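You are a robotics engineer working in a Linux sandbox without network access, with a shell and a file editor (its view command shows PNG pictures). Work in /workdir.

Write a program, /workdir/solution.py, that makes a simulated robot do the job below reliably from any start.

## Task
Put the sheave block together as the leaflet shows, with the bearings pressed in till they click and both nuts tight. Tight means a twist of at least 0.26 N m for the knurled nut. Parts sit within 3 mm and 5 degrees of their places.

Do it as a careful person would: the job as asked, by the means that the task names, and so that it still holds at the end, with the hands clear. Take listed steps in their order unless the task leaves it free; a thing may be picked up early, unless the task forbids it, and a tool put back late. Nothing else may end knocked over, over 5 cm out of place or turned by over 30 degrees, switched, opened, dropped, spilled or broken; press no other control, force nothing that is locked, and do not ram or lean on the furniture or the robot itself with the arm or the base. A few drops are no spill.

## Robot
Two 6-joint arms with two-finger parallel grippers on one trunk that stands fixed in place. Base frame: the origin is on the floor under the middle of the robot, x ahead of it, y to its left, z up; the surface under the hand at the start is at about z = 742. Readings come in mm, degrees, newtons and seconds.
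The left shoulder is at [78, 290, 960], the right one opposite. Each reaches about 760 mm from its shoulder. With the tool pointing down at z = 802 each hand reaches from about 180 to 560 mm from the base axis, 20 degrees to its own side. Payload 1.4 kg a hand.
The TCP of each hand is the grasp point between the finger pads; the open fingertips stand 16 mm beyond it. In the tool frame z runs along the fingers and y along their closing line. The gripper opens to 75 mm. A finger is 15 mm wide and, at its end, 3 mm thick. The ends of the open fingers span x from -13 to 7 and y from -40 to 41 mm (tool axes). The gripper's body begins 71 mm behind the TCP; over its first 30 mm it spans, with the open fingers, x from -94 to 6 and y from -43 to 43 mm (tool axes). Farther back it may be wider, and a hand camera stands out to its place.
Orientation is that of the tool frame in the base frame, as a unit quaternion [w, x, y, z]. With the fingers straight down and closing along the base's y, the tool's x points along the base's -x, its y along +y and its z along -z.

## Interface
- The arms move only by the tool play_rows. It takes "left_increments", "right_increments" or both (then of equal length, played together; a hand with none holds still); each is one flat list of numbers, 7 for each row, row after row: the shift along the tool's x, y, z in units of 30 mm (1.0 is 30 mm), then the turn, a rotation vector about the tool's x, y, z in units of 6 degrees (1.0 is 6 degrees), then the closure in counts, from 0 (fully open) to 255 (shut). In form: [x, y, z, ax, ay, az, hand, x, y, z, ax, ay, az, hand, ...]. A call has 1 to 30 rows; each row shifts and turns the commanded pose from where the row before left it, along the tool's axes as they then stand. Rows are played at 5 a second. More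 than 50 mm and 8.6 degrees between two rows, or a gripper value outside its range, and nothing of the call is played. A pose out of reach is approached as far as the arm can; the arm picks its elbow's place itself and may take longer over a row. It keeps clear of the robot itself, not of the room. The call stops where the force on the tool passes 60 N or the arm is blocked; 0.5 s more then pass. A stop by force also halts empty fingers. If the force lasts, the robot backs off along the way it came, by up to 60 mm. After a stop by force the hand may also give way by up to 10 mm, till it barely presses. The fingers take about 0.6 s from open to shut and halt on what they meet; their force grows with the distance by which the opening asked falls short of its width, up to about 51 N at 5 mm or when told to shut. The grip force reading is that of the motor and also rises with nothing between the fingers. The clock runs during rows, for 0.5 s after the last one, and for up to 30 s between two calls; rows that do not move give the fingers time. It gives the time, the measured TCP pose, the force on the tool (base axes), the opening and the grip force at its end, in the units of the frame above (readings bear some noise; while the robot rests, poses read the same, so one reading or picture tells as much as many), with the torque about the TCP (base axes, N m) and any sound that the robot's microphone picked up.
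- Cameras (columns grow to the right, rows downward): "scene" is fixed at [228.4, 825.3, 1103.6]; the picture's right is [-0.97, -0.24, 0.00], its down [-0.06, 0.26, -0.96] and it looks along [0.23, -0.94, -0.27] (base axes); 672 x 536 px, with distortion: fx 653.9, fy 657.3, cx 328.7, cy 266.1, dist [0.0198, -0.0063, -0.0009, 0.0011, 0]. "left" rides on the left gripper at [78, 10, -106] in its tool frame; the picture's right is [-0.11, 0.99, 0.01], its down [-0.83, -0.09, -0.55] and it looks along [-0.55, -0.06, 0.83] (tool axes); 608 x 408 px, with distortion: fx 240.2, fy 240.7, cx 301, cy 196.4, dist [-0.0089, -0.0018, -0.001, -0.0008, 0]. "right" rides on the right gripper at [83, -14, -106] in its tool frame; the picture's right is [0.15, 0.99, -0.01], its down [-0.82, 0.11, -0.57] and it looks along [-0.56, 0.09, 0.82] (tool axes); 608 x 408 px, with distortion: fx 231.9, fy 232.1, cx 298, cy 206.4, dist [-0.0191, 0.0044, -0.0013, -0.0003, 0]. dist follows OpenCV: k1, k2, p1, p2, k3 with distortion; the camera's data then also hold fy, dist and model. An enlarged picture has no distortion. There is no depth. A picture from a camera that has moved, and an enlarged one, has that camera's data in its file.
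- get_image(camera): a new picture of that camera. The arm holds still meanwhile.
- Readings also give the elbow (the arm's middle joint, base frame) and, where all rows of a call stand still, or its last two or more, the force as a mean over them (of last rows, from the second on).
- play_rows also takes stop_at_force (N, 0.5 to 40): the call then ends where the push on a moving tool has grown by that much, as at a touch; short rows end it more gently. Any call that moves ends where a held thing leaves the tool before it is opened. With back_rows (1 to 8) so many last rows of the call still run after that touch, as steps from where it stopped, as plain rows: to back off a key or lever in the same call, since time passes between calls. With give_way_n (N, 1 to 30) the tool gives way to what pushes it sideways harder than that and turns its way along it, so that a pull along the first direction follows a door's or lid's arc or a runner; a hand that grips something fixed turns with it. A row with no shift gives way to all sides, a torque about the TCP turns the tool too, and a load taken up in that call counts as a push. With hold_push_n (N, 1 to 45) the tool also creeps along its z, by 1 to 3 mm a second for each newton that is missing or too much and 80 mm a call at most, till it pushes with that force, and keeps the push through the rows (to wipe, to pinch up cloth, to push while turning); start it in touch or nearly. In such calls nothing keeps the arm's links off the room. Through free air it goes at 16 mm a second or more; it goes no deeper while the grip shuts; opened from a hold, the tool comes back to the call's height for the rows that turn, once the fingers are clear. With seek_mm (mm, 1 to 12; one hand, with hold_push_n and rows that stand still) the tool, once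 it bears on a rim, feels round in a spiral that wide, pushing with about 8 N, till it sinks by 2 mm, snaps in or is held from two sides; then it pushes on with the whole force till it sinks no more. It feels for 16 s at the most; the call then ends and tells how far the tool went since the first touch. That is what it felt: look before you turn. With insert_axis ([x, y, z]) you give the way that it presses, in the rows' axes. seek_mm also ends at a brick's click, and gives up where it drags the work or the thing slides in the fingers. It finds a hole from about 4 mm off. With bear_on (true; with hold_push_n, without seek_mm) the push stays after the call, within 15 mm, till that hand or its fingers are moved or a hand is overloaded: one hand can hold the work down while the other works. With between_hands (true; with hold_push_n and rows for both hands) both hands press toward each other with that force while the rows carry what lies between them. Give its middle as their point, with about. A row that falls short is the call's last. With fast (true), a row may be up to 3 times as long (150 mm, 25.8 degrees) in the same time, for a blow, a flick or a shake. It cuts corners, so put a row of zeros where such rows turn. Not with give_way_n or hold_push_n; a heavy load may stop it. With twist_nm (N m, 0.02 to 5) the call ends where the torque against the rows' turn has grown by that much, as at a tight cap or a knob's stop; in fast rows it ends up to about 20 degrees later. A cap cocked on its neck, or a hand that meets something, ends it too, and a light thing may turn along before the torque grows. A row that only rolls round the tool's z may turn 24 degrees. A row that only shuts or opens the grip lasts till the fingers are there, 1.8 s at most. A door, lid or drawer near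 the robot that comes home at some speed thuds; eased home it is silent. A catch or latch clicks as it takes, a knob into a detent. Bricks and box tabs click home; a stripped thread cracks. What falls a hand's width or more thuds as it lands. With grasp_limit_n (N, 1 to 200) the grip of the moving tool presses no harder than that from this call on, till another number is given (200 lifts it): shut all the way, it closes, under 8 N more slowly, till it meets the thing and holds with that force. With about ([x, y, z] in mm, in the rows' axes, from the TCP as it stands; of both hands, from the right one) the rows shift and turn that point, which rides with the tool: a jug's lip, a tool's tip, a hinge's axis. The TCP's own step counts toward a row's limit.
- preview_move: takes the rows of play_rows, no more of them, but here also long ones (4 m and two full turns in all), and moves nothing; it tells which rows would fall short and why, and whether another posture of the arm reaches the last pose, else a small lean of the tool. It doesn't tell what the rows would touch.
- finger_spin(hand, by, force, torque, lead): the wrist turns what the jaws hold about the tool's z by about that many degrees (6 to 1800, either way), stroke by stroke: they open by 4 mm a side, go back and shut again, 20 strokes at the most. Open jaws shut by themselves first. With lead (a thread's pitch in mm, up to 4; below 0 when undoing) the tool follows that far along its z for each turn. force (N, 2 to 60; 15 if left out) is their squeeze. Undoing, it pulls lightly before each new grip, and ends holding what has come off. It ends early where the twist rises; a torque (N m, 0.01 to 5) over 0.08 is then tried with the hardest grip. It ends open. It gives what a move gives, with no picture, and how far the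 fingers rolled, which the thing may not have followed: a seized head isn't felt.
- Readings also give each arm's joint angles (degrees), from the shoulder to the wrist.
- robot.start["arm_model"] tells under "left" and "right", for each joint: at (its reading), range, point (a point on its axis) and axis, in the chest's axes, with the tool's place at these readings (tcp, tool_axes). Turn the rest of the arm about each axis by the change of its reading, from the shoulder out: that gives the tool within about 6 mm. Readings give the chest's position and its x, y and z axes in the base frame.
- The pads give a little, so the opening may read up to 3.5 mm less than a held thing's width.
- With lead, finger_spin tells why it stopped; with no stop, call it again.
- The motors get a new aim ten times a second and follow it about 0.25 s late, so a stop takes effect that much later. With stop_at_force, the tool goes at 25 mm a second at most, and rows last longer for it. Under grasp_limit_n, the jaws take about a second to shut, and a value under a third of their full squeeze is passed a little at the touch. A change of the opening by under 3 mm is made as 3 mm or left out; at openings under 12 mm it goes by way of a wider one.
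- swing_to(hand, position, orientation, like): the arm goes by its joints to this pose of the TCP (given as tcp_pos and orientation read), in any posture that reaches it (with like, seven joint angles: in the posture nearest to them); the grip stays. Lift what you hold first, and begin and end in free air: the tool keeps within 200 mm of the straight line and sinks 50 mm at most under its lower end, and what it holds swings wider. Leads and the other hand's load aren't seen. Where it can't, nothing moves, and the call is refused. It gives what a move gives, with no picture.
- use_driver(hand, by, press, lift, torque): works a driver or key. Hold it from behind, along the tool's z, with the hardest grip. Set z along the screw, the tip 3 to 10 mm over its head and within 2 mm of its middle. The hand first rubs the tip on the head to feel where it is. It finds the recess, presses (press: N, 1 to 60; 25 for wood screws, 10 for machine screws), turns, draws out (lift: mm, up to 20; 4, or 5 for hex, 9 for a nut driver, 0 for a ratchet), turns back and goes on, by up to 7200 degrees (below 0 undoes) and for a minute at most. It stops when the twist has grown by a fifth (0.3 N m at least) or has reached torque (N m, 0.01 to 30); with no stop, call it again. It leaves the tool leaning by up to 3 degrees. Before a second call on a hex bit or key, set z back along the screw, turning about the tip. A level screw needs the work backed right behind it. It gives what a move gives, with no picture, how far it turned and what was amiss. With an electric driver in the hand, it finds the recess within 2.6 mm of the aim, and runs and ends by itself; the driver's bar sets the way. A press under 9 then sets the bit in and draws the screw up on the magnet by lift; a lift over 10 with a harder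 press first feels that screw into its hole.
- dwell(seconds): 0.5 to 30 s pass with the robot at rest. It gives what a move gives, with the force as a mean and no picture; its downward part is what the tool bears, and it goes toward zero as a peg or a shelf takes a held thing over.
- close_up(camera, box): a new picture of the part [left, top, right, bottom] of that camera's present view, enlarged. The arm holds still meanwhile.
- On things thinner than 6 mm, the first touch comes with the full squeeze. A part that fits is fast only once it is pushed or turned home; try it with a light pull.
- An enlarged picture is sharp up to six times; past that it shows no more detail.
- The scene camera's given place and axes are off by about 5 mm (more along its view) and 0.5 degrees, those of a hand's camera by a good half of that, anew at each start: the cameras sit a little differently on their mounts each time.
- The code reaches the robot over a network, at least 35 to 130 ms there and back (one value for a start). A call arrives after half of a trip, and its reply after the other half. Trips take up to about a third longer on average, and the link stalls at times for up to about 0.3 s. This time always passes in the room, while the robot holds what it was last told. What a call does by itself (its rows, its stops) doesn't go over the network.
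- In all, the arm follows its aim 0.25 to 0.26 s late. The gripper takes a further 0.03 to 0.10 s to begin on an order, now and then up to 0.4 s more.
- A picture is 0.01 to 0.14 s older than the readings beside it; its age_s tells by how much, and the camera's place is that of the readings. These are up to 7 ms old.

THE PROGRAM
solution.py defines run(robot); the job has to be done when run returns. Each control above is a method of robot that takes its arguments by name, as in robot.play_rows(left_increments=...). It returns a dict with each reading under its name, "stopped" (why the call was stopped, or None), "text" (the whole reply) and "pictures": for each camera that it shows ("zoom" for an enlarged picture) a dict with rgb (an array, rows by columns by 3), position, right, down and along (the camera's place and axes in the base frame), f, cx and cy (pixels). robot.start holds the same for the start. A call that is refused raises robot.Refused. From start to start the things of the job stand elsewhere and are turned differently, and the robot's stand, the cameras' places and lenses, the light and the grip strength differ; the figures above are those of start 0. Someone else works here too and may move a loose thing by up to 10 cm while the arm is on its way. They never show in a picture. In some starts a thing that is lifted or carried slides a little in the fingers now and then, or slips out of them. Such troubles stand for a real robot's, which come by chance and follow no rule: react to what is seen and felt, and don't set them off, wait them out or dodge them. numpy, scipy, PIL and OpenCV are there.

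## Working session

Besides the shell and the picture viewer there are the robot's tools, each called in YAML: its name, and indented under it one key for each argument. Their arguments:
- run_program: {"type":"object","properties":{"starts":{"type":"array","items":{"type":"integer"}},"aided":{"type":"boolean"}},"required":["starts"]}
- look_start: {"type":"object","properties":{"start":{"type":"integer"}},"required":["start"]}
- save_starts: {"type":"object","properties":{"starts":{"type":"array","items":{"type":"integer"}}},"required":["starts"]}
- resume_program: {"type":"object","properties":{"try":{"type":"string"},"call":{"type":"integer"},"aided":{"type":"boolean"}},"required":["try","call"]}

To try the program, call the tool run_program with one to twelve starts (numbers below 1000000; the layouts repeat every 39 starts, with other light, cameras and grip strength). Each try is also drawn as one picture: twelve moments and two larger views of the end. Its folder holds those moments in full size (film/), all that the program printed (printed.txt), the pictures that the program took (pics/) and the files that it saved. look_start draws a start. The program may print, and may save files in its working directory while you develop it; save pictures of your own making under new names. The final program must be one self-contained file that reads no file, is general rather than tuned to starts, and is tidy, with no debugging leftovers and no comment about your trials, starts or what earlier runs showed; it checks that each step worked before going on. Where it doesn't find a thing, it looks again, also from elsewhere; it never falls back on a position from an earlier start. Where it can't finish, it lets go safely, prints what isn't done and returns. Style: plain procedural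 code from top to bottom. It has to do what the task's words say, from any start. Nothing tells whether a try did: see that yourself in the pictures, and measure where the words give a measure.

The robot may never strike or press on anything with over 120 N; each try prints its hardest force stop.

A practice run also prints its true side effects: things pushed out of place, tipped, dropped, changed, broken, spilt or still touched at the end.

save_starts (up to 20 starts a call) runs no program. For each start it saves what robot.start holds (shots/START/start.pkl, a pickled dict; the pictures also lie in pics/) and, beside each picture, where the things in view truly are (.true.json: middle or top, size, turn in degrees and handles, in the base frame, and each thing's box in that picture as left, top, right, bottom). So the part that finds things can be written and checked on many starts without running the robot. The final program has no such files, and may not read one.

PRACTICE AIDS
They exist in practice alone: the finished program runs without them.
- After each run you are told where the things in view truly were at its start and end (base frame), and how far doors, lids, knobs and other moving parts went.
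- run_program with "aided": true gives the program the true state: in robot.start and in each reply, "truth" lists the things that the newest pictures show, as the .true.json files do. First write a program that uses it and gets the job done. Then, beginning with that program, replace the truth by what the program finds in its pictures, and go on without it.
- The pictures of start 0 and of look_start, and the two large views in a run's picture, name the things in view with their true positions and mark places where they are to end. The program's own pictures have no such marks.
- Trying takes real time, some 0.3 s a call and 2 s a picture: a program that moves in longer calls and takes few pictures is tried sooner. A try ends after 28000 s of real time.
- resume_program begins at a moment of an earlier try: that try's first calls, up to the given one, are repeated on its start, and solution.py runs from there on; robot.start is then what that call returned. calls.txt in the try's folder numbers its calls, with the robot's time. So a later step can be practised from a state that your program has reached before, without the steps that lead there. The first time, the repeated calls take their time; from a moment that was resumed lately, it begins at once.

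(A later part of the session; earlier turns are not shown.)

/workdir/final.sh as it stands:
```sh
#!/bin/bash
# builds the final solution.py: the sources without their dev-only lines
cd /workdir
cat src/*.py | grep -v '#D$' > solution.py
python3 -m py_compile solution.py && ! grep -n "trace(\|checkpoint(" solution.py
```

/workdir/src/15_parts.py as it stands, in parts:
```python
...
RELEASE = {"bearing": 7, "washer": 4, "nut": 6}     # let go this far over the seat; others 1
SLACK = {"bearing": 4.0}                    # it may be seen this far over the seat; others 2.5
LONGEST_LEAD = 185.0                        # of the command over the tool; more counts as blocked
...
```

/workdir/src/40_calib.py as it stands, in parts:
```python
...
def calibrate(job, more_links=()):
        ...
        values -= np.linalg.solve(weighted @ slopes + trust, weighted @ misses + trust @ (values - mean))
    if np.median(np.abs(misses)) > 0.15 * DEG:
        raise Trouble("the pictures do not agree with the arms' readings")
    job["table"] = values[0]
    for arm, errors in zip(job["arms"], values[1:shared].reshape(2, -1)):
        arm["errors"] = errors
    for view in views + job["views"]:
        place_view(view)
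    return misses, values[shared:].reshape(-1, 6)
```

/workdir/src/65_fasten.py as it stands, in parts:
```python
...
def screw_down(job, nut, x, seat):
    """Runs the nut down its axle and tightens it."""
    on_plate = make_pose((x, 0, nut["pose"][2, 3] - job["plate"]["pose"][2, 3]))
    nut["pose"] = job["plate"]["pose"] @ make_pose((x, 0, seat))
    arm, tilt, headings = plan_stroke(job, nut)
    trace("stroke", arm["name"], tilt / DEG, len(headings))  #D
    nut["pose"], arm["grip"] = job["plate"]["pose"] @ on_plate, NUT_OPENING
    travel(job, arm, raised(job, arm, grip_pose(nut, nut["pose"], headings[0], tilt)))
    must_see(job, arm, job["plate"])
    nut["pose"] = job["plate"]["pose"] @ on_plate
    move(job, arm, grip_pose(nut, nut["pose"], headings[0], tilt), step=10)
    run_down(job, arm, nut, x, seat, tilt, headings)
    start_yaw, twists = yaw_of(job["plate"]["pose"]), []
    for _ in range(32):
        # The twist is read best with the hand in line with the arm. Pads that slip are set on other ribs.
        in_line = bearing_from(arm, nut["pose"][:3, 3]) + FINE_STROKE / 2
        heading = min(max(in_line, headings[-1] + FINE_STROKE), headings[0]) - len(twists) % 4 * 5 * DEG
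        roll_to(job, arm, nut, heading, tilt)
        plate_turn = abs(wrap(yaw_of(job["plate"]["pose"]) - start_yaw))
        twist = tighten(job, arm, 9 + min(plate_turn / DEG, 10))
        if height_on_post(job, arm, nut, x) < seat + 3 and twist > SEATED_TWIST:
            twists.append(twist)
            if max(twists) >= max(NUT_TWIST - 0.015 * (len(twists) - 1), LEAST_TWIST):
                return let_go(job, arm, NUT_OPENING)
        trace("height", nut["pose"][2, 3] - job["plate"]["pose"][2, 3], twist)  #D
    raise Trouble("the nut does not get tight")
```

```bash
cd /workdir && sed -n 1130,1470p solution.py; echo .......; sed -n 1590,1850p solution.py
```

```text
    for pose in free_spots(job, thing):
        if np.linalg.norm(pose[:3, 3] - thing["pose"][:3, 3]) > 20:
            onward = plan_carry(job, dict(thing, pose=pose), goal)["cost"]
            plan = plan_carry(job, thing, pose) if onward < best["cost"] else best
            if plan["cost"] + onward < best["cost"]:
                best = dict(plan, cost=plan["cost"] + onward, spot=pose)
    return best


def plan_put_back(job, arm):
    """Where to set down the held part: at its old place, but a washer, which tips off its bar, on the table."""
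    thing, best = arm["held"], (np.inf, arm["source"])
    for pose in free_spots(job, thing) * (thing["kind"] == "washer"):
        cost, heading = best_heading(job, arm, thing, pose, hand_angles(invert(arm["hold"]))[1], 0,
                                     obstacles(job, pose[:3, 3], thing), False)
        if cost < best[0]:
            best = cost, make_pose(pose[:3, 3], turn("z", heading))
    return best[1]


def plan_stroke(job, nut):
    """The arm, the tilt and the headings of a long stroke that turns this nut, with a well bent elbow."""
    points, best = obstacles(job, nut["pose"][:3, 3], nut), {"worth": -np.inf}
    for arm, (rank, tilt) in product(job["arms"], enumerate(TILTS)):
        stroke = []
        for heading in bearing_from(arm, nut["pose"][:3, 3]) + np.arange(88, -89, -8) * DEG:
            tool = grip_pose(nut, nut["pose"], heading, tilt)
            free = (min(joint_room(arm, tool), joint_room(arm, shifted(tool, 30 * UP))) > 3 * DEG
                    and clearance(job, arm, tool, (GRIPS["nut"][0], NUT_OPENING), points) > 2)
            stroke = stroke + [(heading, elbow_at(arm, tool) / DEG)] if free else []
            for count in range(7, len(stroke) + 1):
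                headings, elbows = zip(*stroke[-count:])
                worth = count - 0.4 * rank - 0.8 * max(45 - min(elbows), 0)
                if worth > best["worth"]:
                    best = {"worth": worth, "arm": arm, "tilt": tilt, "headings": headings}
    if "arm" not in best:
        raise Trouble("no hand can turn the nut")
    return best["arm"], best["tilt"], best["headings"]


# ---------------------------------------------------------------- looking closely
def turned(pose, axis, reach, step):
    return [pose @ make_pose(0, turn(axis, angle)) for angle in grid((reach, step)).ravel()]


def fit_near(job, view, thing, start, reach):
    """The thing's best pose within `reach` of this one; a wide search also tries it level on its rest."""
    level = make_pose((*start[:2, 3], job["table"] + thing["rest"]), turn("z", yaw_of(start)))
    span, poses = (reach, max(1, reach / 12)), [start] + [level] * bool(reach > 9 and abs(level - start)[2, 3] > 2)
    if "slabs" in thing["shape"]:
        poses = [other for pose in poses for other in turned(pose, "z", reach / 75, 0.15)]
        changes, spread = grid(span, span, 0, 0, 0, (0.075, 0.012)), [20, 20, reach / 5, 0.4 * DEG, 0.4 * DEG, 0.2]
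    else:
        changes, spread = grid(span, span, (2, 2), 0, 0, 0), [20, 20, 1.5, 0.1 * DEG, 0.1 * DEG, 0.2]
    return best_fit(view, thing, job["things"] * ("slabs" in thing["shape"] or reach < 9), poses, changes, spread)


def look_at(job, arm, thing, reach):
    """Finds a thing that stands within about `reach` of its place; tells whether it was there."""
    view = zoom_on(job, arm, outline_of(thing), reach + 4)
    fit = fit_near(job, view, thing, thing["pose"], reach)
    if fit[1] < SURE:                       # a poor fit may be a false one
        wide = fit_near(job, view, thing, thing["pose"], 2.4 * reach)
        if "slabs" in thing["shape"]:
            wide = fit_near(job, view, thing, wide[0], 4)
        fit = wide if wide[1] > fit[1] + 0.04 else fit
    if fit[1] > 0.45:
        thing["pose"] = fit[0]
    return fit[1] > 0.45


def must_see(job, arm, thing):
    if not any(look_at(job, arm, thing, reach) for reach in (5, 12)):
        job["stale"] = True
        raise Trouble(f"the {thing['kind']} is not where it was")


def look_at_held(job, arm):
    """Finds how the held part sits between the fingers."""
    thing = arm["held"]
    if not holds(arm):
        raise Trouble(f"the {thing['kind']} has left the fingers")
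    view = zoom_on(job, arm, outline_of(thing), 8)
    roll = (2 if thing["kind"] == "washer" else 0.3) * DEG
    fit = best_fit(view, thing, job["things"], [thing["pose"]], grid((4, 0.5), (1, 0.5), 0, 0, 0, 0),
                   [3, 1, 0.7, roll, 2 * DEG, 0.01])
    if fit[1] < (0.55 if thing["kind"] == "sheave" else 0.68):      # it may have slid or swung far
        wide = best_fit(view, thing, job["things"], turned(thing["pose"], "y", 31 * DEG, 5 * DEG),
                        grid((9, 0.75), (1, 0.5), (6, 0.75), (2 * roll, 2 * DEG), 0, 0), [9, 1, 6, roll, 4 * DEG, 0.01])
        fit = wide if wide[1] > fit[1] + 0.06 else fit
    if fit[1] < 0.45:
        raise Trouble(f"the {thing['kind']} does not sit in the fingers as it was taken")
    thing["pose"], arm["hold"] = fit[0], invert(tool_pose(arm)) @ fit[0]


def height_on_post(job, arm, thing, x, heights=None):
    """The height of a part's foot on its post, which is near one of these heights or else its last one."""
    if heights is None:
        heights = [thing["pose"][2, 3] - job["plate"]["pose"][2, 3]]
    must_see(job, arm, job["plate"])
    poses = [job["plate"]["pose"] @ make_pose((x, 0, height)) for height in heights]
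    view = zoom_on(job, arm, np.vstack([outline_of(dict(thing, pose=pose)) for pose in poses]), 8)
    pose, share = best_fit(view, thing, job["things"], poses, grid((1, 0.5), (1, 0.5), (4, 0.5), 0, 0, 0),
                           [0.4, 0.4, 5, DEG, DEG, 0.01])
    if share < 0.4:
        job["stale"], job["placed"] = True, None
        raise Trouble(f"the {thing['kind']} is not on its post")
    height = apply(invert(job["plate"]["pose"]), pose[:3, 3])[2]
    thing["pose"] = job["plate"]["pose"] @ make_pose((x, 0, height))
    return height


# ---------------------------------------------------------------- handling
def holds(arm):
    return arm["held"] is not None and -4 < arm["gap"] - GRIPS[arm["held"]["kind"]][0] < 2


def raised(job, arm, tool):
    """The pose at or over this one where the hand and its load pass over all the parts."""
    lowest = (tool @ arm["hold"])[2, 3] if arm["held"] else apply(tool, PINCH)[2] - 8
    return within_reach(arm, shifted(tool, max(job["table"] + CARRY_HEIGHT - lowest, 0) * UP))


def around_shoulder(arm, bearing, reach, height, tilt, roll=0.0):
    spot = arm["base"] * (1, 1, 0) + (reach * np.cos(bearing), reach * np.sin(bearing), height)
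    return hand_pose(spot, bearing + roll, tilt)


def way_margin(job, arm, corners):
    """How far the hand stays from the stands on this way; a joint past its end counts as near."""
    poses = [pose for ends in zip(corners, corners[1:]) for pose in line(*ends, 30)]
    return min(min(clearance(job, arm, pose, (0, FULL_GAP), job["clutter"]), 35 + 5 * joint_room(arm, pose) / DEG)
               for pose in poses)


def route(job, arm, start, end):
    """The corners of a way between two raised poses: straight, or else round by the arm's middle reach."""
    enough = min(25, way_margin(job, arm, [start, start]) - 1, way_margin(job, arm, [end, end]) - 1)
    if way_margin(job, arm, [start, end]) > enough:
        return [start, end]
    bearing = np.mean([bearing_from(arm, pose[:3, 3]) for pose in (start, end)])
    height, tilt = max(start[2, 3], end[2, 3]), max(hand_angles(pose)[1] for pose in (start, end))
    ways = [[start, around_shoulder(arm, bearing, reach, height, tilt), end] for reach in (400, 350, 300, 250)]
    return max([[start, end]] + ways, key=lambda corners: min(way_margin(job, arm, corners), enough))


def lookout_pose(arm, bearing, reach, height, tilt, roll):
    return around_shoulder(arm, arm["side"] * bearing * DEG, reach, height, tilt * DEG, arm["side"] * roll * DEG)


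def park(job, arm):
    if not arm["parked"]:
        start = raised(job, arm, tool_pose(arm))
        drawn_in = around_shoulder(arm, bearing_from(arm, start[:3, 3]), 275, 1035, 18 * DEG)
        move(job, arm, *route(job, arm, start, drawn_in), lookout_pose(arm, *PARKED), step=40)
        arm["parked"] = True


def travel(job, arm, goal):
    for other in job["arms"]:
        if other is not arm:
            park(job, other)
    arm["parked"] = False
    move(job, arm, *route(job, arm, raised(job, arm, tool_pose(arm)), raised(job, arm, goal)))
    steady(job, arm)
    if raised(job, arm, goal)[2, 3] > goal[2, 3] + 7:
        move(job, arm, goal, step=10)


def settle_at(job, arm, goal):
    for _ in range(3):
        move(job, arm, goal, step=8)
        miss = apply(tool_pose(arm), PINCH) - apply(goal, PINCH)
        if np.all(abs(miss) < 1.5):
            break


def grasp(job, plan):
    arm, thing = plan["arm"], plan["thing"]
    tool = grip_pose(thing, thing["pose"], plan["take"], plan["tilt"], plan["along"])
    settle_at(job, arm, shifted(tool, max(job["table"] - apply(tool, FINGER_CORNER)[2] - 0.5, 0) * UP))
    shut(job, arm, 200 if thing["kind"] == "cover" else 25)
    pose = thing["pose"] if thing["kind"] == "cover" else make_pose(thing["pose"][:3, 3], turn("z", plan["take"]))
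    arm["held"], arm["hold"], arm["source"] = thing, invert(tool_pose(arm)) @ pose, pose
    arm["hold"][1, 3] = 0
    if not holds(arm):
        arm["held"], thing["failed"] = None, thing.get("failed", []) + [plan["take"]]
        raise Trouble(f"the fingers closed to {arm['gap']} mm on the {thing['kind']}")


def pick(job, plan):
    arm, thing, planned = plan["arm"], plan["thing"], plan["thing"]["pose"]

    def above():
        grip = grip_pose(thing, thing["pose"], plan["take"], plan["tilt"], plan["along"])
        return within_reach(arm, shifted(grip, (height_of(thing) - GRIPS[thing["kind"]][1] + 14) * UP))

    def check():
        must_see(job, arm, thing)
        if np.linalg.norm((thing["pose"] - planned)[:2, 3]) > 14:
            raise Trouble(f"the {thing['kind']} has moved")

    arm["grip"] = FULL_GAP
    travel(job, arm, raised(job, arm, above()))
    check()
    arm["grip"] = opening_for(thing)
    move(job, arm, above(), step=15)
    check()
    grasp(job, plan)
    if thing["rest"] == 0:
        job["spots"].append(arm["source"][:3, 3])
    move(job, arm, raised(job, arm, tool_pose(arm)), step=15)
    look_at_held(job, arm)


def let_go(job, arm, gap):
    arm["held"] = None
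    play(job, arm, [arm["q"]] * 3, [arm["grip"], gap, gap])
    move(job, arm, raised(job, arm, tool_pose(arm)), step=15)


def put_down(job, arm, pose):
    """Sets the held part down at this pose, as upright as the arm can get it."""
    thing, tool = arm["held"], pose @ invert(arm["hold"])
    heading, tilt = hand_angles(tool)
    for other in sorted(TILTS, key=lambda other: abs(other - tilt)):
        if joint_room(arm, tool) < 0 or hand_angles(tool)[1] > TILTS.max() + DEG:
            tool = hand_pose(apply(tool, PINCH), heading, other)
    travel(job, arm, shifted(tool, 15 * UP))
    peck(job, arm, tool, 8, 4)
    let_go(job, arm, opening_for(thing))
    thing["pose"], thing["rest"] = pose, thing["rest"] * (pose[2, 3] > job["table"] + 5)


# ---------------------------------------------------------------- putting a part on its post
def tool_over(job, plan, height):
    """The tool's pose with the held part's foot at this height over its post."""
    arm, plate = plan["arm"], job["plate"]["pose"]
    yaw = plan["put"] - yaw_of(plate)
    if arm["held"]["kind"] == "cover":
        yaw = np.pi * round((yaw + (arm["hold"][1, 1] < 0) * np.pi) / np.pi)
    return plate @ make_pose((plan["post"][0], 0, height), turn("z", yaw)) @ invert(arm["hold"])


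def held_offset(job, plan):
    """Where the held part's foot is, from the foot of its post."""
    return plan["thing"]["pose"][:3, 3] - apply(job["plate"]["pose"], (plan["post"][0], 0, 0))


def peck(job, arm, tool, rise, depth):
    """Comes straight down through this pose, with every joint already on its way when it gets there."""
    poses = [shifted(tool, height * UP) for height in np.linspace(rise, -depth, 1 + round((rise + depth) / 2.5))]
    way = np.where(joints_for(arm, poses[-1]) - joints_for(arm, poses[0]) > -0.1 * DEG, 1.0, -1.0)
    aims = [aim_for(arm, pose, way) for pose in poses]
    swing(job, arm, aims[0] - way * (2 * arm["lag"] + 0.5 * DEG))
    play(job, arm, aims[:1] + aims)


def wiggle(job, arm):
    """Stirs a part that has caught on its post, while bearing down a little."""
    tool = tool_pose(arm)
    poses = [shifted(tool, turn("z", 2.6 * k) @ (2.5, 0, -0.7 * k)) @ make_pose(0, turn("z", (-1) ** k * 0.7 * DEG))
             for k in range(10) for _ in range(2)]
    play(job, arm, lead(arm, poses + [shifted(tool, -6 * UP)])[0])


def miss_on_post(job, plan):
    """How far the held part, which rests on a post, is seen to stand off it: a shift and a turn."""
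    arm, thing = plan["arm"], plan["thing"]
    look_at(job, arm, job["plate"], 4)
    look_at_held(job, arm)
    yaw = wrap(yaw_of(thing["pose"]) - yaw_of(job["plate"]["pose"]), np.pi) * (thing["kind"] == "cover")
    return held_offset(job, plan) * (1, 1, 0), yaw


def thread_on(job, plan, floor):
    """Brings the held part over its post, and lowers it to `floor` or till it catches."""
    arm, thing = plan["arm"], plan["thing"]
    top = (AXLES[0] if thing["kind"] == "cover" else plan["post"])[2]
    if thing["kind"] == "cover":            # from right over the posts it would hide them
        across = job["plate"]["pose"][:3, 1]
        travel(job, arm, shifted(tool_over(job, plan, top + 16), -35 * across * np.sign(across[0])))
        must_see(job, arm, job["plate"])
        move(job, arm, tool_over(job, plan, top + 12), step=10)
        look_at(job, arm, job["plate"], 4)
    else:
        travel(job, arm, tool_over(job, plan, top + 12))
        must_see(job, arm, job["plate"])
    look_at_held(job, arm)
    goal = tool_over(job, plan, top) @ arm["hold"]
    # Where the post may truly be, from where it is seen; the camera errs most along its view.
    spots = grid((5, 0.25), (2.5, 0.25), 0)
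    odds = (1 + (spots[:, 0] / 1.8) ** 2 + (spots[:, 1] / 0.8) ** 2) ** -2
    spots = spots @ turn("z", plan["put"]).T
    for _ in range(20):
        tool = goal @ invert(arm["hold"])
        if elbow_at(arm, shifted(tool, 8 * UP)) < 30 * DEG or abs(hand_angles(tool)[1] - plan["tilt"]) > 10 * DEG:
            raise Trouble(f"the {thing['kind']} sits askew in the fingers")
        peck(job, arm, tool, 8, 10)
        if held_offset(job, plan)[2] < top - 5 and np.linalg.norm(held_offset(job, plan)[:2]) < 4.5:
            break
        miss, yaw = miss_on_post(job, plan)
        odds *= 1 - 0.8 * np.exp(-np.sum((spots - miss) ** 2, axis=1))
        goal = make_pose(goal[:3, 3] + 0.8 * (spots[odds.argmax()] - miss), turn("z", -0.8 * yaw) @ goal[:3, :3])
    else:
        raise Trouble(f"the {thing['kind']} does not go onto its post")
    bias = np.clip(held_offset(job, plan), -1.5, 1.5) * (0.6, 0.6, 0)
    for level in [THREAD_END - 10] * (floor < THREAD_END - 10 < top - 20) + [floor]:
        move(job, arm, shifted(tool_over(job, plan, level), bias), step=6)
        if held_offset(job, plan)[2] > level + 5:
            break


def build_in(job, thing, x, height):
    """Makes a part that is home a piece of the wall plate's shape."""
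    shape = dict(job["plate"]["shape"])
    for key, solids in thing["shape"].items():
        shift = {"slabs": (0, 0, height, height), "rings": (x, 0, 0, height)}.get(key, (x, 0, 0, height, height))
        shape[key] = shape.get(key, []) + [tuple(np.add(solid, shift)) for solid in solids]
    job["plate"]["shape"], job["placed"] = shape, None
    job["things"] = [other for other in job["things"] if other is not thing]


def ease_down(job, plan, seat):
    """Sees that a part has slid down to its seat; while it has not, stirs it and lifts it by turns."""
    arm, thing, x = plan["arm"], plan["thing"], plan["post"][0]
    for count in range(10):
        last = held_offset(job, plan)[2]
        height = height_on_post(job, arm, thing, x, [seat, last] if last > seat + 3 else [seat])
        if height < seat + SLACK.get(thing["kind"], 2.2):
            return
        settle_at(job, arm, grip_pose(thing, thing["pose"], plan["put"], plan["tilt"], plan["along"]))
        shut(job, arm, 25)
        if count % 2:
            move(job, arm, shifted(tool_pose(arm), turn("z", 1.2 * count) @ (1.5, 0, 7)), step=3)
        else:
            wiggle(job, arm)
        let_go(job, arm, opening_for(thing))
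    raise Trouble(f"the {thing['kind']} does not slide down its post")


.......
            twists.append(twist)
            if max(twists) >= max(NUT_TWIST - 0.015 * (len(twists) - 1), LEAST_TWIST):
                return let_go(job, arm, NUT_OPENING)
    raise Trouble("the nut does not get tight")


# ---------------------------------------------------------------- looking round
def rise(job, arm):
    """Lifts the hand straight up from where it starts, above all that may stand beside it."""
    place = apply(tool_pose(arm), PINCH)
    bearing, reach = bearing_from(arm, place), np.clip(np.linalg.norm((place - arm["base"])[:2]), 240, 420)
    tilt = max(20, reach / 14) * DEG
    swing(job, arm, joints_for(arm, around_shoulder(arm, bearing, reach, PARKED[2], tilt, -bearing / 2)))


def go_if_free(job, arm, pose):
    """Takes the hand to a pose from which to look, unless that is near a stand or behind one."""
    place = apply(pose, PINCH)
    inner = around_shoulder(arm, bearing_from(arm, place), 260, place[2], hand_angles(pose)[1])
    ways = route(job, arm, raised(job, arm, tool_pose(arm)), pose), [inner, pose]
    if min(way_margin(job, arm, way) for way in ways) < 20:
        return False
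    travel(job, arm, pose)
    return True


def take_tiles(job, arm, station):
    """Enlarged pictures of all the table that the camera shows."""
    for left, top in product((0, 0.3125, 0.625), (0, 0.27)):
        box = np.array([left, top, left + 0.375, top + 0.375]) * np.tile(arm["lens"]["size"], 2)
        job["views"].append(dict(take_picture(job, arm, box), station=station))


def missing(job, enough):
    return [kind for kind, count in wanted(job).items()
            if sum(thing["kind"] == kind and thing["share"] > enough for thing in job["things"]) < count]


def look_round(job, rounds):
    """Finds the loose things, going on to the next round of lookouts while any is missing or unclear."""
    aside = np.array([6, 12, 0, 0, 10]) * np.sin(2.0 * job["surveys"])     # never twice from the same places
    job["surveys"] += 1
    for lookouts in rounds:
        for arm, lookout in product(job["arms"], lookouts):
            arm["grip"] = FULL_GAP
            if go_if_free(job, arm, lookout_pose(arm, *lookout + aside)):
                take_tiles(job, arm, len(job["stations"] or job["views"]))
                if job["stations"]:
                    link_views(job, take_picture(job, arm))
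        job["things"] = find_things(job)
        if not missing(job, SURE):
            break
    if "plate" in missing(job, 0):
        raise Trouble("the wall plate is not to be seen")
    job["plate"] = job["things"][0]


def look_from_low(job, place):
    """Adds pictures in the postures of the work itself to the calibration."""
    for arm in job["arms"]:
        far, bearing = np.linalg.norm((place - arm["base"])[:2]), bearing_from(arm, place)
        for reach, tilt, roll in ((min(far - 70, 500), 15, 0), (min(far - 30, 490), 10, 70),
                                  (min(far - 30, 490), 10, -70), (min(far, 570), 32, 0), (330, 15, 0)):
            pose = around_shoulder(arm, bearing, reach, job["table"] + 125, tilt * DEG, roll * DEG)
            if far < 720 and go_if_free(job, arm, pose):
                link_views(job, take_picture(job, arm))


def survey(job):
    """Calibrates the arms and finds the stands and the parts."""
    for arm in job["arms"]:
        rise(job, arm)
        move(job, arm, lookout_pose(arm, *FIRST_LOOKOUTS[-2]), step=40)
    for arm in job["arms"]:
        tips = []
        for lookout in FIRST_LOOKOUTS:
            move(job, arm, lookout_pose(arm, *lookout), step=40)
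            if lookout in HIGH_LOOKOUTS:
                take_tiles(job, arm, len(job["stations"]))
            link_views(job, take_picture(job, arm))
            tips.append(zoom_on(job, arm, apply(tool_pose(arm), [[6, -45, 5], [6, 45, 5]]), 8))
        arm["parked"] = True
        find_fingertips(arm, tips)
    calibrate(job)
    stands = find_stands(job)
    job["clutter"] = points_on(stands)
    look_round(job, ([], LOW_LOOKOUTS))
    look_from_low(job, job["plate"]["pose"][:3, 3])
    calibrate(job, part_links(job))
    for stand in stands:
        refit(job, job["stations"], stand)
    for thing in job["things"]:
        refit(job, views_of(job["views"], thing)[:5], thing)
    job.update(clutter=points_on(stands), home=job["plate"]["pose"], views=[], stations=[])


def survey_again(job):
    """Finds all the loose things anew; what has been put on the wall plate goes where that goes."""
    before, job["views"] = job["plate"]["pose"], []
    for arm in job["arms"]:
        park(job, arm)
    look_round(job, (HIGH_LOOKOUTS, LOW_LOOKOUTS))
    for thing in job["things"]:
        refit(job, views_of(job["views"], thing)[:5], thing)
    if job["placed"]:
        job["placed"]["pose"] = job["plate"]["pose"] @ invert(before) @ job["placed"]["pose"]
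        job["things"].append(job["placed"])
    job.update(stale=False, views=[])


# ---------------------------------------------------------------- the job
def farthest_axle(job, plate_pose):
    return max(min(np.linalg.norm((apply(plate_pose, (x, 0, 0)) - arm["base"])[:2]) for arm in job["arms"])
               for x, _, _ in AXLES + MIDDLE_POST)


def draw_plate_in(job, least_gain):
    """Slides a wall plate that lies at the end of the arms' reach a little nearer, by its middle post."""
    plate = job["plate"]
    points = obstacles(job, plate["pose"][:3, 3], plate)
    size = np.array(plate["shape"]["slabs"][0][:2])

    def room(pose):
        return np.max(abs(apply(invert(pose), points)[:, :2]) - size, axis=1).min(initial=99)

    def turned_by():
        return abs(wrap(yaw_of(plate["pose"]) - yaw_of(job["home"]), np.pi))

    goal, least = plate["pose"], min(16, room(plate["pose"]))
    for angle in np.arange(-60, 61, 15) * DEG:
        for length in range(5, 50, 5):
            pose = shifted(plate["pose"], turn("z", angle) @ (-length, 0, 0))
            if room(pose) < least or np.linalg.norm((pose - job["home"])[:3, 3]) > LONGEST_SLIDE:
                break
            if farthest_axle(job, pose) < farthest_axle(job, goal):
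                goal = pose
    if (farthest_axle(job, plate["pose"]) < max(EASY_REACH, farthest_axle(job, goal) + least_gain)
            or turned_by() > 12 * DEG):
        return
    post = {"kind": "post", "pose": plate["pose"]}
    plan = plan_carry(job, post, plate["pose"])
    if plan["cost"] < np.inf:
        arm, shift = plan["arm"], goal[:3, 3] - plate["pose"][:3, 3]
        arm["grip"] = opening_for(post)
        travel(job, arm, raised(job, arm, grip_pose(post, post["pose"], plan["take"], plan["tilt"])))
        must_see(job, arm, plate)
        settle_at(job, arm, grip_pose(post, plate["pose"], plan["take"], plan["tilt"]))
        shut(job, arm, 16)
        grip = tool_pose(arm)
        for length in np.arange(-10, 41, 8) + np.linalg.norm(shift):
            pinch, free = apply(tool_pose(arm), PINCH), room(plate["pose"])
            play(job, arm, list(np.linspace(arm["aim"], joints_for(arm, shifted(grip, length * unit(shift))), 6)))
            plate["pose"] = shifted(plate["pose"], (apply(tool_pose(arm), PINCH) - pinch) * (1, 1, 0))
            seen = look_at(job, arm, plate, 5)
            if (not seen or arm["gap"] < 3 or (goal - plate["pose"])[:3, 3] @ unit(shift) < 6
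                    or turned_by() > 15 * DEG or room(plate["pose"]) < min(12, free - 1)):
                break
        let_go(job, arm, opening_for(post))
        must_see(job, arm, plate)


def choose_part(job, kind, posts, release):
    """A plan to put a part of this kind on one of these posts; an awkward part is first brought nearer."""
    plan = plan_step(job, kind, posts, release)
    if plan["cost"] > 8 and kind != "cover":
        relay = plan_relay(job, plan["thing"], job["plate"]["pose"] @ make_pose((plan["post"][0], 0, release)))
        if relay["cost"] + 3 < plan["cost"]:
            pick(job, relay)
            put_down(job, relay["arm"], make_pose(relay["spot"][:3, 3], turn("z", relay["put"])))
            plan = plan_step(job, kind, posts, release)
    if plan["cost"] == np.inf:
        job["stale"] = True
        raise Trouble(f"no hand can take the {kind} to its post")
    return plan


def free_hands(job):
    """Puts back what a hand holds, and lifts the hands off the work."""
    for arm in job["arms"]:
        if holds(arm):
            put_down(job, arm, plan_put_back(job, arm))
        elif not arm["parked"]:
            job["stale"] |= arm["held"] is not None
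            let_go(job, arm, min(max(arm["gap"] + 10, arm["grip"]), FULL_GAP))


def recover(job, plan, seat):
    """Gets the hands free, and finds out where things are if one was not where it should be."""
    free_hands(job)
    if job["stale"]:
        survey_again(job)
        if plan and not job["placed"] and plan["thing"]["kind"] in missing(job, SURE):
            thing, (x, _, top) = plan["thing"], plan["post"]    # it may be on its post after all
            thing["pose"] = job["plate"]["pose"] @ make_pose((x, 0, seat))
            grip = grip_pose(thing, thing["pose"], plan["put"], plan["tilt"])
            travel(job, plan["arm"], raised(job, plan["arm"], grip))
            height_on_post(job, plan["arm"], thing, x, np.arange(seat, top + 4, 7))
            job["things"].append(thing)
            job["placed"] = thing


def fit_part(job, kind, posts, seat):
    """Puts a part on one of these posts and gets it home, in several attempts if need be; gives the post."""
    plan, snaps, release = None, job["snaps"], seat + RELEASE.get(kind, 1)
    for attempt in range(ATTEMPTS):
        try:
            if attempt:
                recover(job, plan, seat)
            if not job["placed"]:
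                if any(step[0] == "pillar" for step in job["todo"]):
                    draw_plate_in(job, 8 if kind == "pillar" else 20)
                plan = choose_part(job, kind, posts, release)
                pick(job, plan)
                thread_on(job, plan, release)
                job["placed"] = plan["thing"]
                let_go(job, plan["arm"], opening_for(plan["thing"]))
            if kind == "nut":
                screw_down(job, plan["thing"], plan["post"][0], seat)
            else:
                ease_down(job, plan, seat)
            if kind == "bearing":
                press_home(job, plan["thing"], snaps)
            build_in(job, plan["thing"], plan["post"][0], seat)
            return plan["post"]
        except Trouble as trouble:
            print(f"Attempt {attempt + 1} at a {kind} failed: {trouble}.")
    raise Trouble(f"a {kind} could not be fitted in {ATTEMPTS} attempts")


def assemble(job):
    while job["todo"]:
        kind, posts, seat = job["todo"][0]
        posts.remove(fit_part(job, kind, posts, seat))
        if not posts:
            del job["todo"][0]


def withdraw(job):
    for _ in range(3):
        try:
            free_hands(job)
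            for arm in job["arms"]:
                park(job, arm)
            return
        except Trouble as trouble:
            print(f"While the hands were drawn back, {trouble}.")


def run(robot):
    job = new_job(robot)
    try:
        survey(job)
        assemble(job)
        print("The sheave block is together: both bearings clicked and both nuts are tight.")
    except (Trouble, robot.Refused) as trouble:
        left = ", ".join(f"{len(posts)} x {kind}" for kind, posts, _ in job["todo"])
        print(f"Not finished, as {trouble}. Still to be fitted: {left}.")
    withdraw(job)
```

```bash
cd /workdir && awk 'length>120 {print FILENAME": "FNR": "$0}' solution.py; cat > dev/unused.py <<'EOF'
import ast, sys, collections
src = open('solution.py').read(); tree = ast.parse(src)
loads = collections.Counter(n.id for n in ast.walk(tree) if isinstance(n, ast.Name) and isinstance(n.ctx, ast.Load))
for node in tree.body:
    if isinstance(node, ast.FunctionDef):
        if not loads[node.name] and node.name != 'run': print('unused func', node.name)
        st = {n.id for n in ast.walk(node) if isinstance(n, ast.Name) and isinstance(n.ctx, ast.Store)}
        ld = {n.id for n in ast.walk(node) if isinstance(n, ast.Name) and isinstance(n.ctx, ast.Load)}
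        args = {a.arg for a in node.args.args}
        for v in sorted((st | args) - ld):
            if v != '_': print('unused local', node.name, v)
    elif isinstance(node, ast.Assign):
        for n in ast.walk(node):
            if isinstance(n, ast.Name) and isinstance(n.ctx, ast.Store) and not loads[n.id]: print('unused const', n.id)
    elif isinstance(node, (ast.Import, ast.ImportFrom)):
        for a in node.names:
            if not loads[(a.asname or a.name).split('.')[0]]: print('unused import', a.name)
EOF
python3 dev/unused.py; grep -n "open(\|np.load\|pickle\|imwrite\|truth" solution.py; grep -n -i "start [0-9]\|trial\|earlier run\|tried" solution.py; sed -n 836,856p solution.py; cat dev/tail_log.py | head -80
```

```text
solution.py: 259:            "views": [], "stations": [], "links": [], "spots": [], "snaps": 0, "placed": None, "stale": False, "surveys": 0,
solution.py: 632:     low, high = (np.int32(bound(pixels, axis=0) + bound(steps) + pad).clip(0) for bound, pad in ((np.min, -5), (np.max, 6)))
unused const _
            if share > 0.55:
                rays.append((view["station"], unit(apply(invert(view["camera"]) @ pose, height_of(thing) * UP))))
        links += [[i, j, *a, *b, height] for (i, a), (j, b) in combinations(rays, 2)
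                  for height in (np.nan, thing["rest"] + height_of(thing))]
    return links


def top_view(views, level, step):
    """The edges in one station's pictures as if they lay at this height, and how well each spot is seen."""
    size = tuple(np.int32(MAP_SIZE / step).tolist())
    field, seen = np.zeros(size[::-1], np.complex64), np.zeros(size[::-1], np.float32)
    rows, columns = np.ogrid[:size[1], :size[0]]
    for view in views:
        lens = np.array([[view["f"], 0, view["centre"][0]], [0, view["f"], view["centre"][1]], [0, 0, 1]])
        plane = np.array([[step, 0, MAP_CORNER[0]], [0, step, MAP_CORNER[1]], [0, 0, level], [0, 0, 1]])
        warp = lens @ invert(view["camera"])[:3] @ plane
        rgb, free = (cv2.warpPerspective(image, warp, size, flags=cv2.INTER_LINEAR | cv2.WARP_INVERSE_MAP)
                     for image in (view["rgb"], view["free"]))
        ahead = warp[2, 0] * columns + warp[2, 1] * rows + warp[2, 2] > 0
        free = cv2.erode(free, np.ones((7, 7), np.uint8)) * ahead
        x, y, width, height = cv2.boundingRect(free)


import pickle, time as _time, traceback, base64, zlib
np.set_printoptions(precision=2,suppress=True,linewidth=200)
_SPY=[None]
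def _strip(r): return {k:(v if k!='pictures' else {c:{a:b for a,b in p.items() if a!='rgb'} for c,p in v.items()}) for k,v in r.items()}
class Spy:
    def __init__(s,robot):
        s.r=robot; s.start=robot.start; s.Refused=robot.Refused; s.log=[]; s.n=0; s.out=open('dev.txt','w'); _SPY[0]=s; s.cks={}; s.fits=[]; s.t0=_time.time()
    def __getattr__(s,name):
        def f(**kw):
            t=_time.time(); s.n+=1
            r=getattr(s.r,name)(**kw)
            s.log.append((name,kw,_strip(r),_time.time()-t))
            extra=[(k,v) for k,v in r.items() if not k.startswith(('left_','right_','chest','text','time','truth','pictures')) and 'joints allow' not in k and not k.startswith(('stops so','stopped in')) and v]
            if extra: trace('TEXT',extra)
            return r
        return f
    def dump(s):
        pickle.dump((_strip(s.start),s.log),open('log.pkl','wb')); pickle.dump(s.cks,open('cks.pkl','wb')); pickle.dump(s.fits,open('fits.pkl','wb')); s.out.flush()
def trace(tag,*a):
    s=_SPY[0]
    if len(a)>=5 and isinstance(a[0],dict) and 'arms' in a[0]:
        job,view,thing,pose,share=a[:5]
        s.fits.append(pickle.dumps(dict(tag=tag,n=view['n'],view={k:view[k] for k in('f','centre','camera','tool','gap')},thing=thing,pose=pose,share=share,things=job['things'])))
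        a=(thing['kind'],'share %.2f'%share,six_of(invert(thing['pose'])@pose)/np.r_[1,1,1,DEG,DEG,DEG])+a[5:]
    print(s.n,tag,*[round(x,2) if isinstance(x,float) else x for x in a],file=s.out,flush=True)
def checkpoint(job,tag=''):
    s=_SPY[0]
    s.cks[s.n]=pickle.dumps({k:([] if k in('views','stations','links') else _strip(v) if k=='reply' else v) for k,v in job.items() if k not in('robot','maps')})
    import resource; trace('CHECKPOINT',tag,'t=%d real=%d'%(job['reply']['time'],_time.time()-s.t0),'mb=%d cpu=%d'%(resource.getrusage(0).ru_maxrss/1024,_time.process_time()))
def restore(robot,blob,n):
    job=pickle.loads(zlib.decompress(base64.b64decode(blob))); job["robot"]=robot; robot.n=n; robot.start["n0"]=n
    for t in job['things']:
        if t['kind'] in SHAPES and t['kind']!='plate': t['shape']=SHAPES[t['kind']]
    for t in list(job['things']):
        if 'seat' in t: build_in(job,t,t['seat'][0,3],{24:25,40:41}.get(t['seat'][2,3],t['seat'][2,3]))
    if job['home'].ndim==1: job['home']=make_pose(job['home'],job['plate']['pose'][:3,:3])
    return job
KIND={'pulley wall plate':'plate','cover plate':'cover','brass spacer':'spacer','pulley sheave':'sheave','flanged bearing':'bearing','steel pillar':'pillar','keeper roller':'roller','thick washer':'washer','knurled nut':'nut'}
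def truth_things(R):
    out={}
    for r in [R.start]+[l[2] for l in R.log]:
        for t in r.get('truth') or []:
            if t['name'] in KIND:
                k=KIND[t['name']]; out.setdefault((k,tuple(t['centre'])),dict(kind=k,shape=SHAPES[k],pose=make_pose(t['centre'][:2]+[t['foot_top_z'][0]],turn('z',t['yaw']*DEG*(k in('plate','cover'))))))
    return list(out.values())
RESUME=None
_run=run
def main(robot,job):
    if job is None: return _run(robot)
    for k,v in (('placed',None),('stale',False)): job.setdefault(k,v)
    for a in job['arms']: steady(job,a)
    try: assemble(job)
    except Trouble as t: print('gave up',t)
    withdraw(job)
def run(robot):
    robot=Spy(robot)
    try: main(robot,restore(robot,*min(RESUME,key=lambda r:np.abs(np.array(r[2])-(robot.start['left_tcp_pos']+robot.start['right_tcp_pos'])).sum())[:2]) if RESUME else None)
    except Exception as e: print(repr(e)); trace('EXC',traceback.format_exc())
    robot.dump()
```

```bash
cd /workdir && cat > /tmp/e.py <<'EOF'
import sys; sys.path.insert(0,'dev')
def sub(f, old, new):
    s=open(f).read(); assert s.count(old)==1,(f,old,s.count(old)); open(f,'w').write(s.replace(old,new))
sub('src/10_core.py', '''"snaps": 0, "placed": None, "stale": False, "surveys": 0,
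           "todo":''', '''"snaps": 0, "placed": None, "stale": False,
           "surveys": 0, "todo":''')
sub('src/30_edges.py', '''    low, high = (np.int32(bound(pixels, axis=0) + bound(steps) + pad).clip(0) for bound, pad in ((np.min, -5), (np.max, 6)))
''', '''    low = np.int32(pixels.min(axis=0) + steps[0] - 5).clip(0)
    high = np.int32(pixels.max(axis=0) + steps[-1] + 6).clip(0)
''')
sub('src/40_calib.py', '''    return misses, values[shared:].reshape(-1, 6)
''', '''    return misses, values[shared:].reshape(-1, 6)  #D
''')
sub('src/15_parts.py', 'over the seat; others 2.5', 'over the seat; others 2.2')
sub('src/65_fasten.py', 'for _ in range(32):', 'for _ in range(48):')
EOF
python3 /tmp/e.py && ./final.sh && awk 'length>120' solution.py | wc -l && python3 dev/unused.py && tail -3 solution.py && md5sum solution.py && cp solution.py dev/final_v1.py
```

```text
0
unused const _
        left = ", ".join(f"{len(posts)} x {kind}" for kind, posts, _ in job["todo"])
        print(f"Not finished, as {trouble}. Still to be fitted: {left}.")
    withdraw(job)
a3d8e898304f4add17ca0fd953b33e24  solution.py
```

```bash
cd /workdir && md5sum solution.py dev/final_v1.py && ls -d tries/* 2>/dev/null | tail -5; ls; df -h . | tail -1
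```

```text
a3d8e898304f4add17ca0fd953b33e24  solution.py
a3d8e898304f4add17ca0fd953b33e24  dev/final_v1.py
__pycache__
build.sh
dev
final.sh
pics
runs
shots
solution.py
src
start0
tools.py
v
/dev/vda        252G   10G   72G  13% /
```

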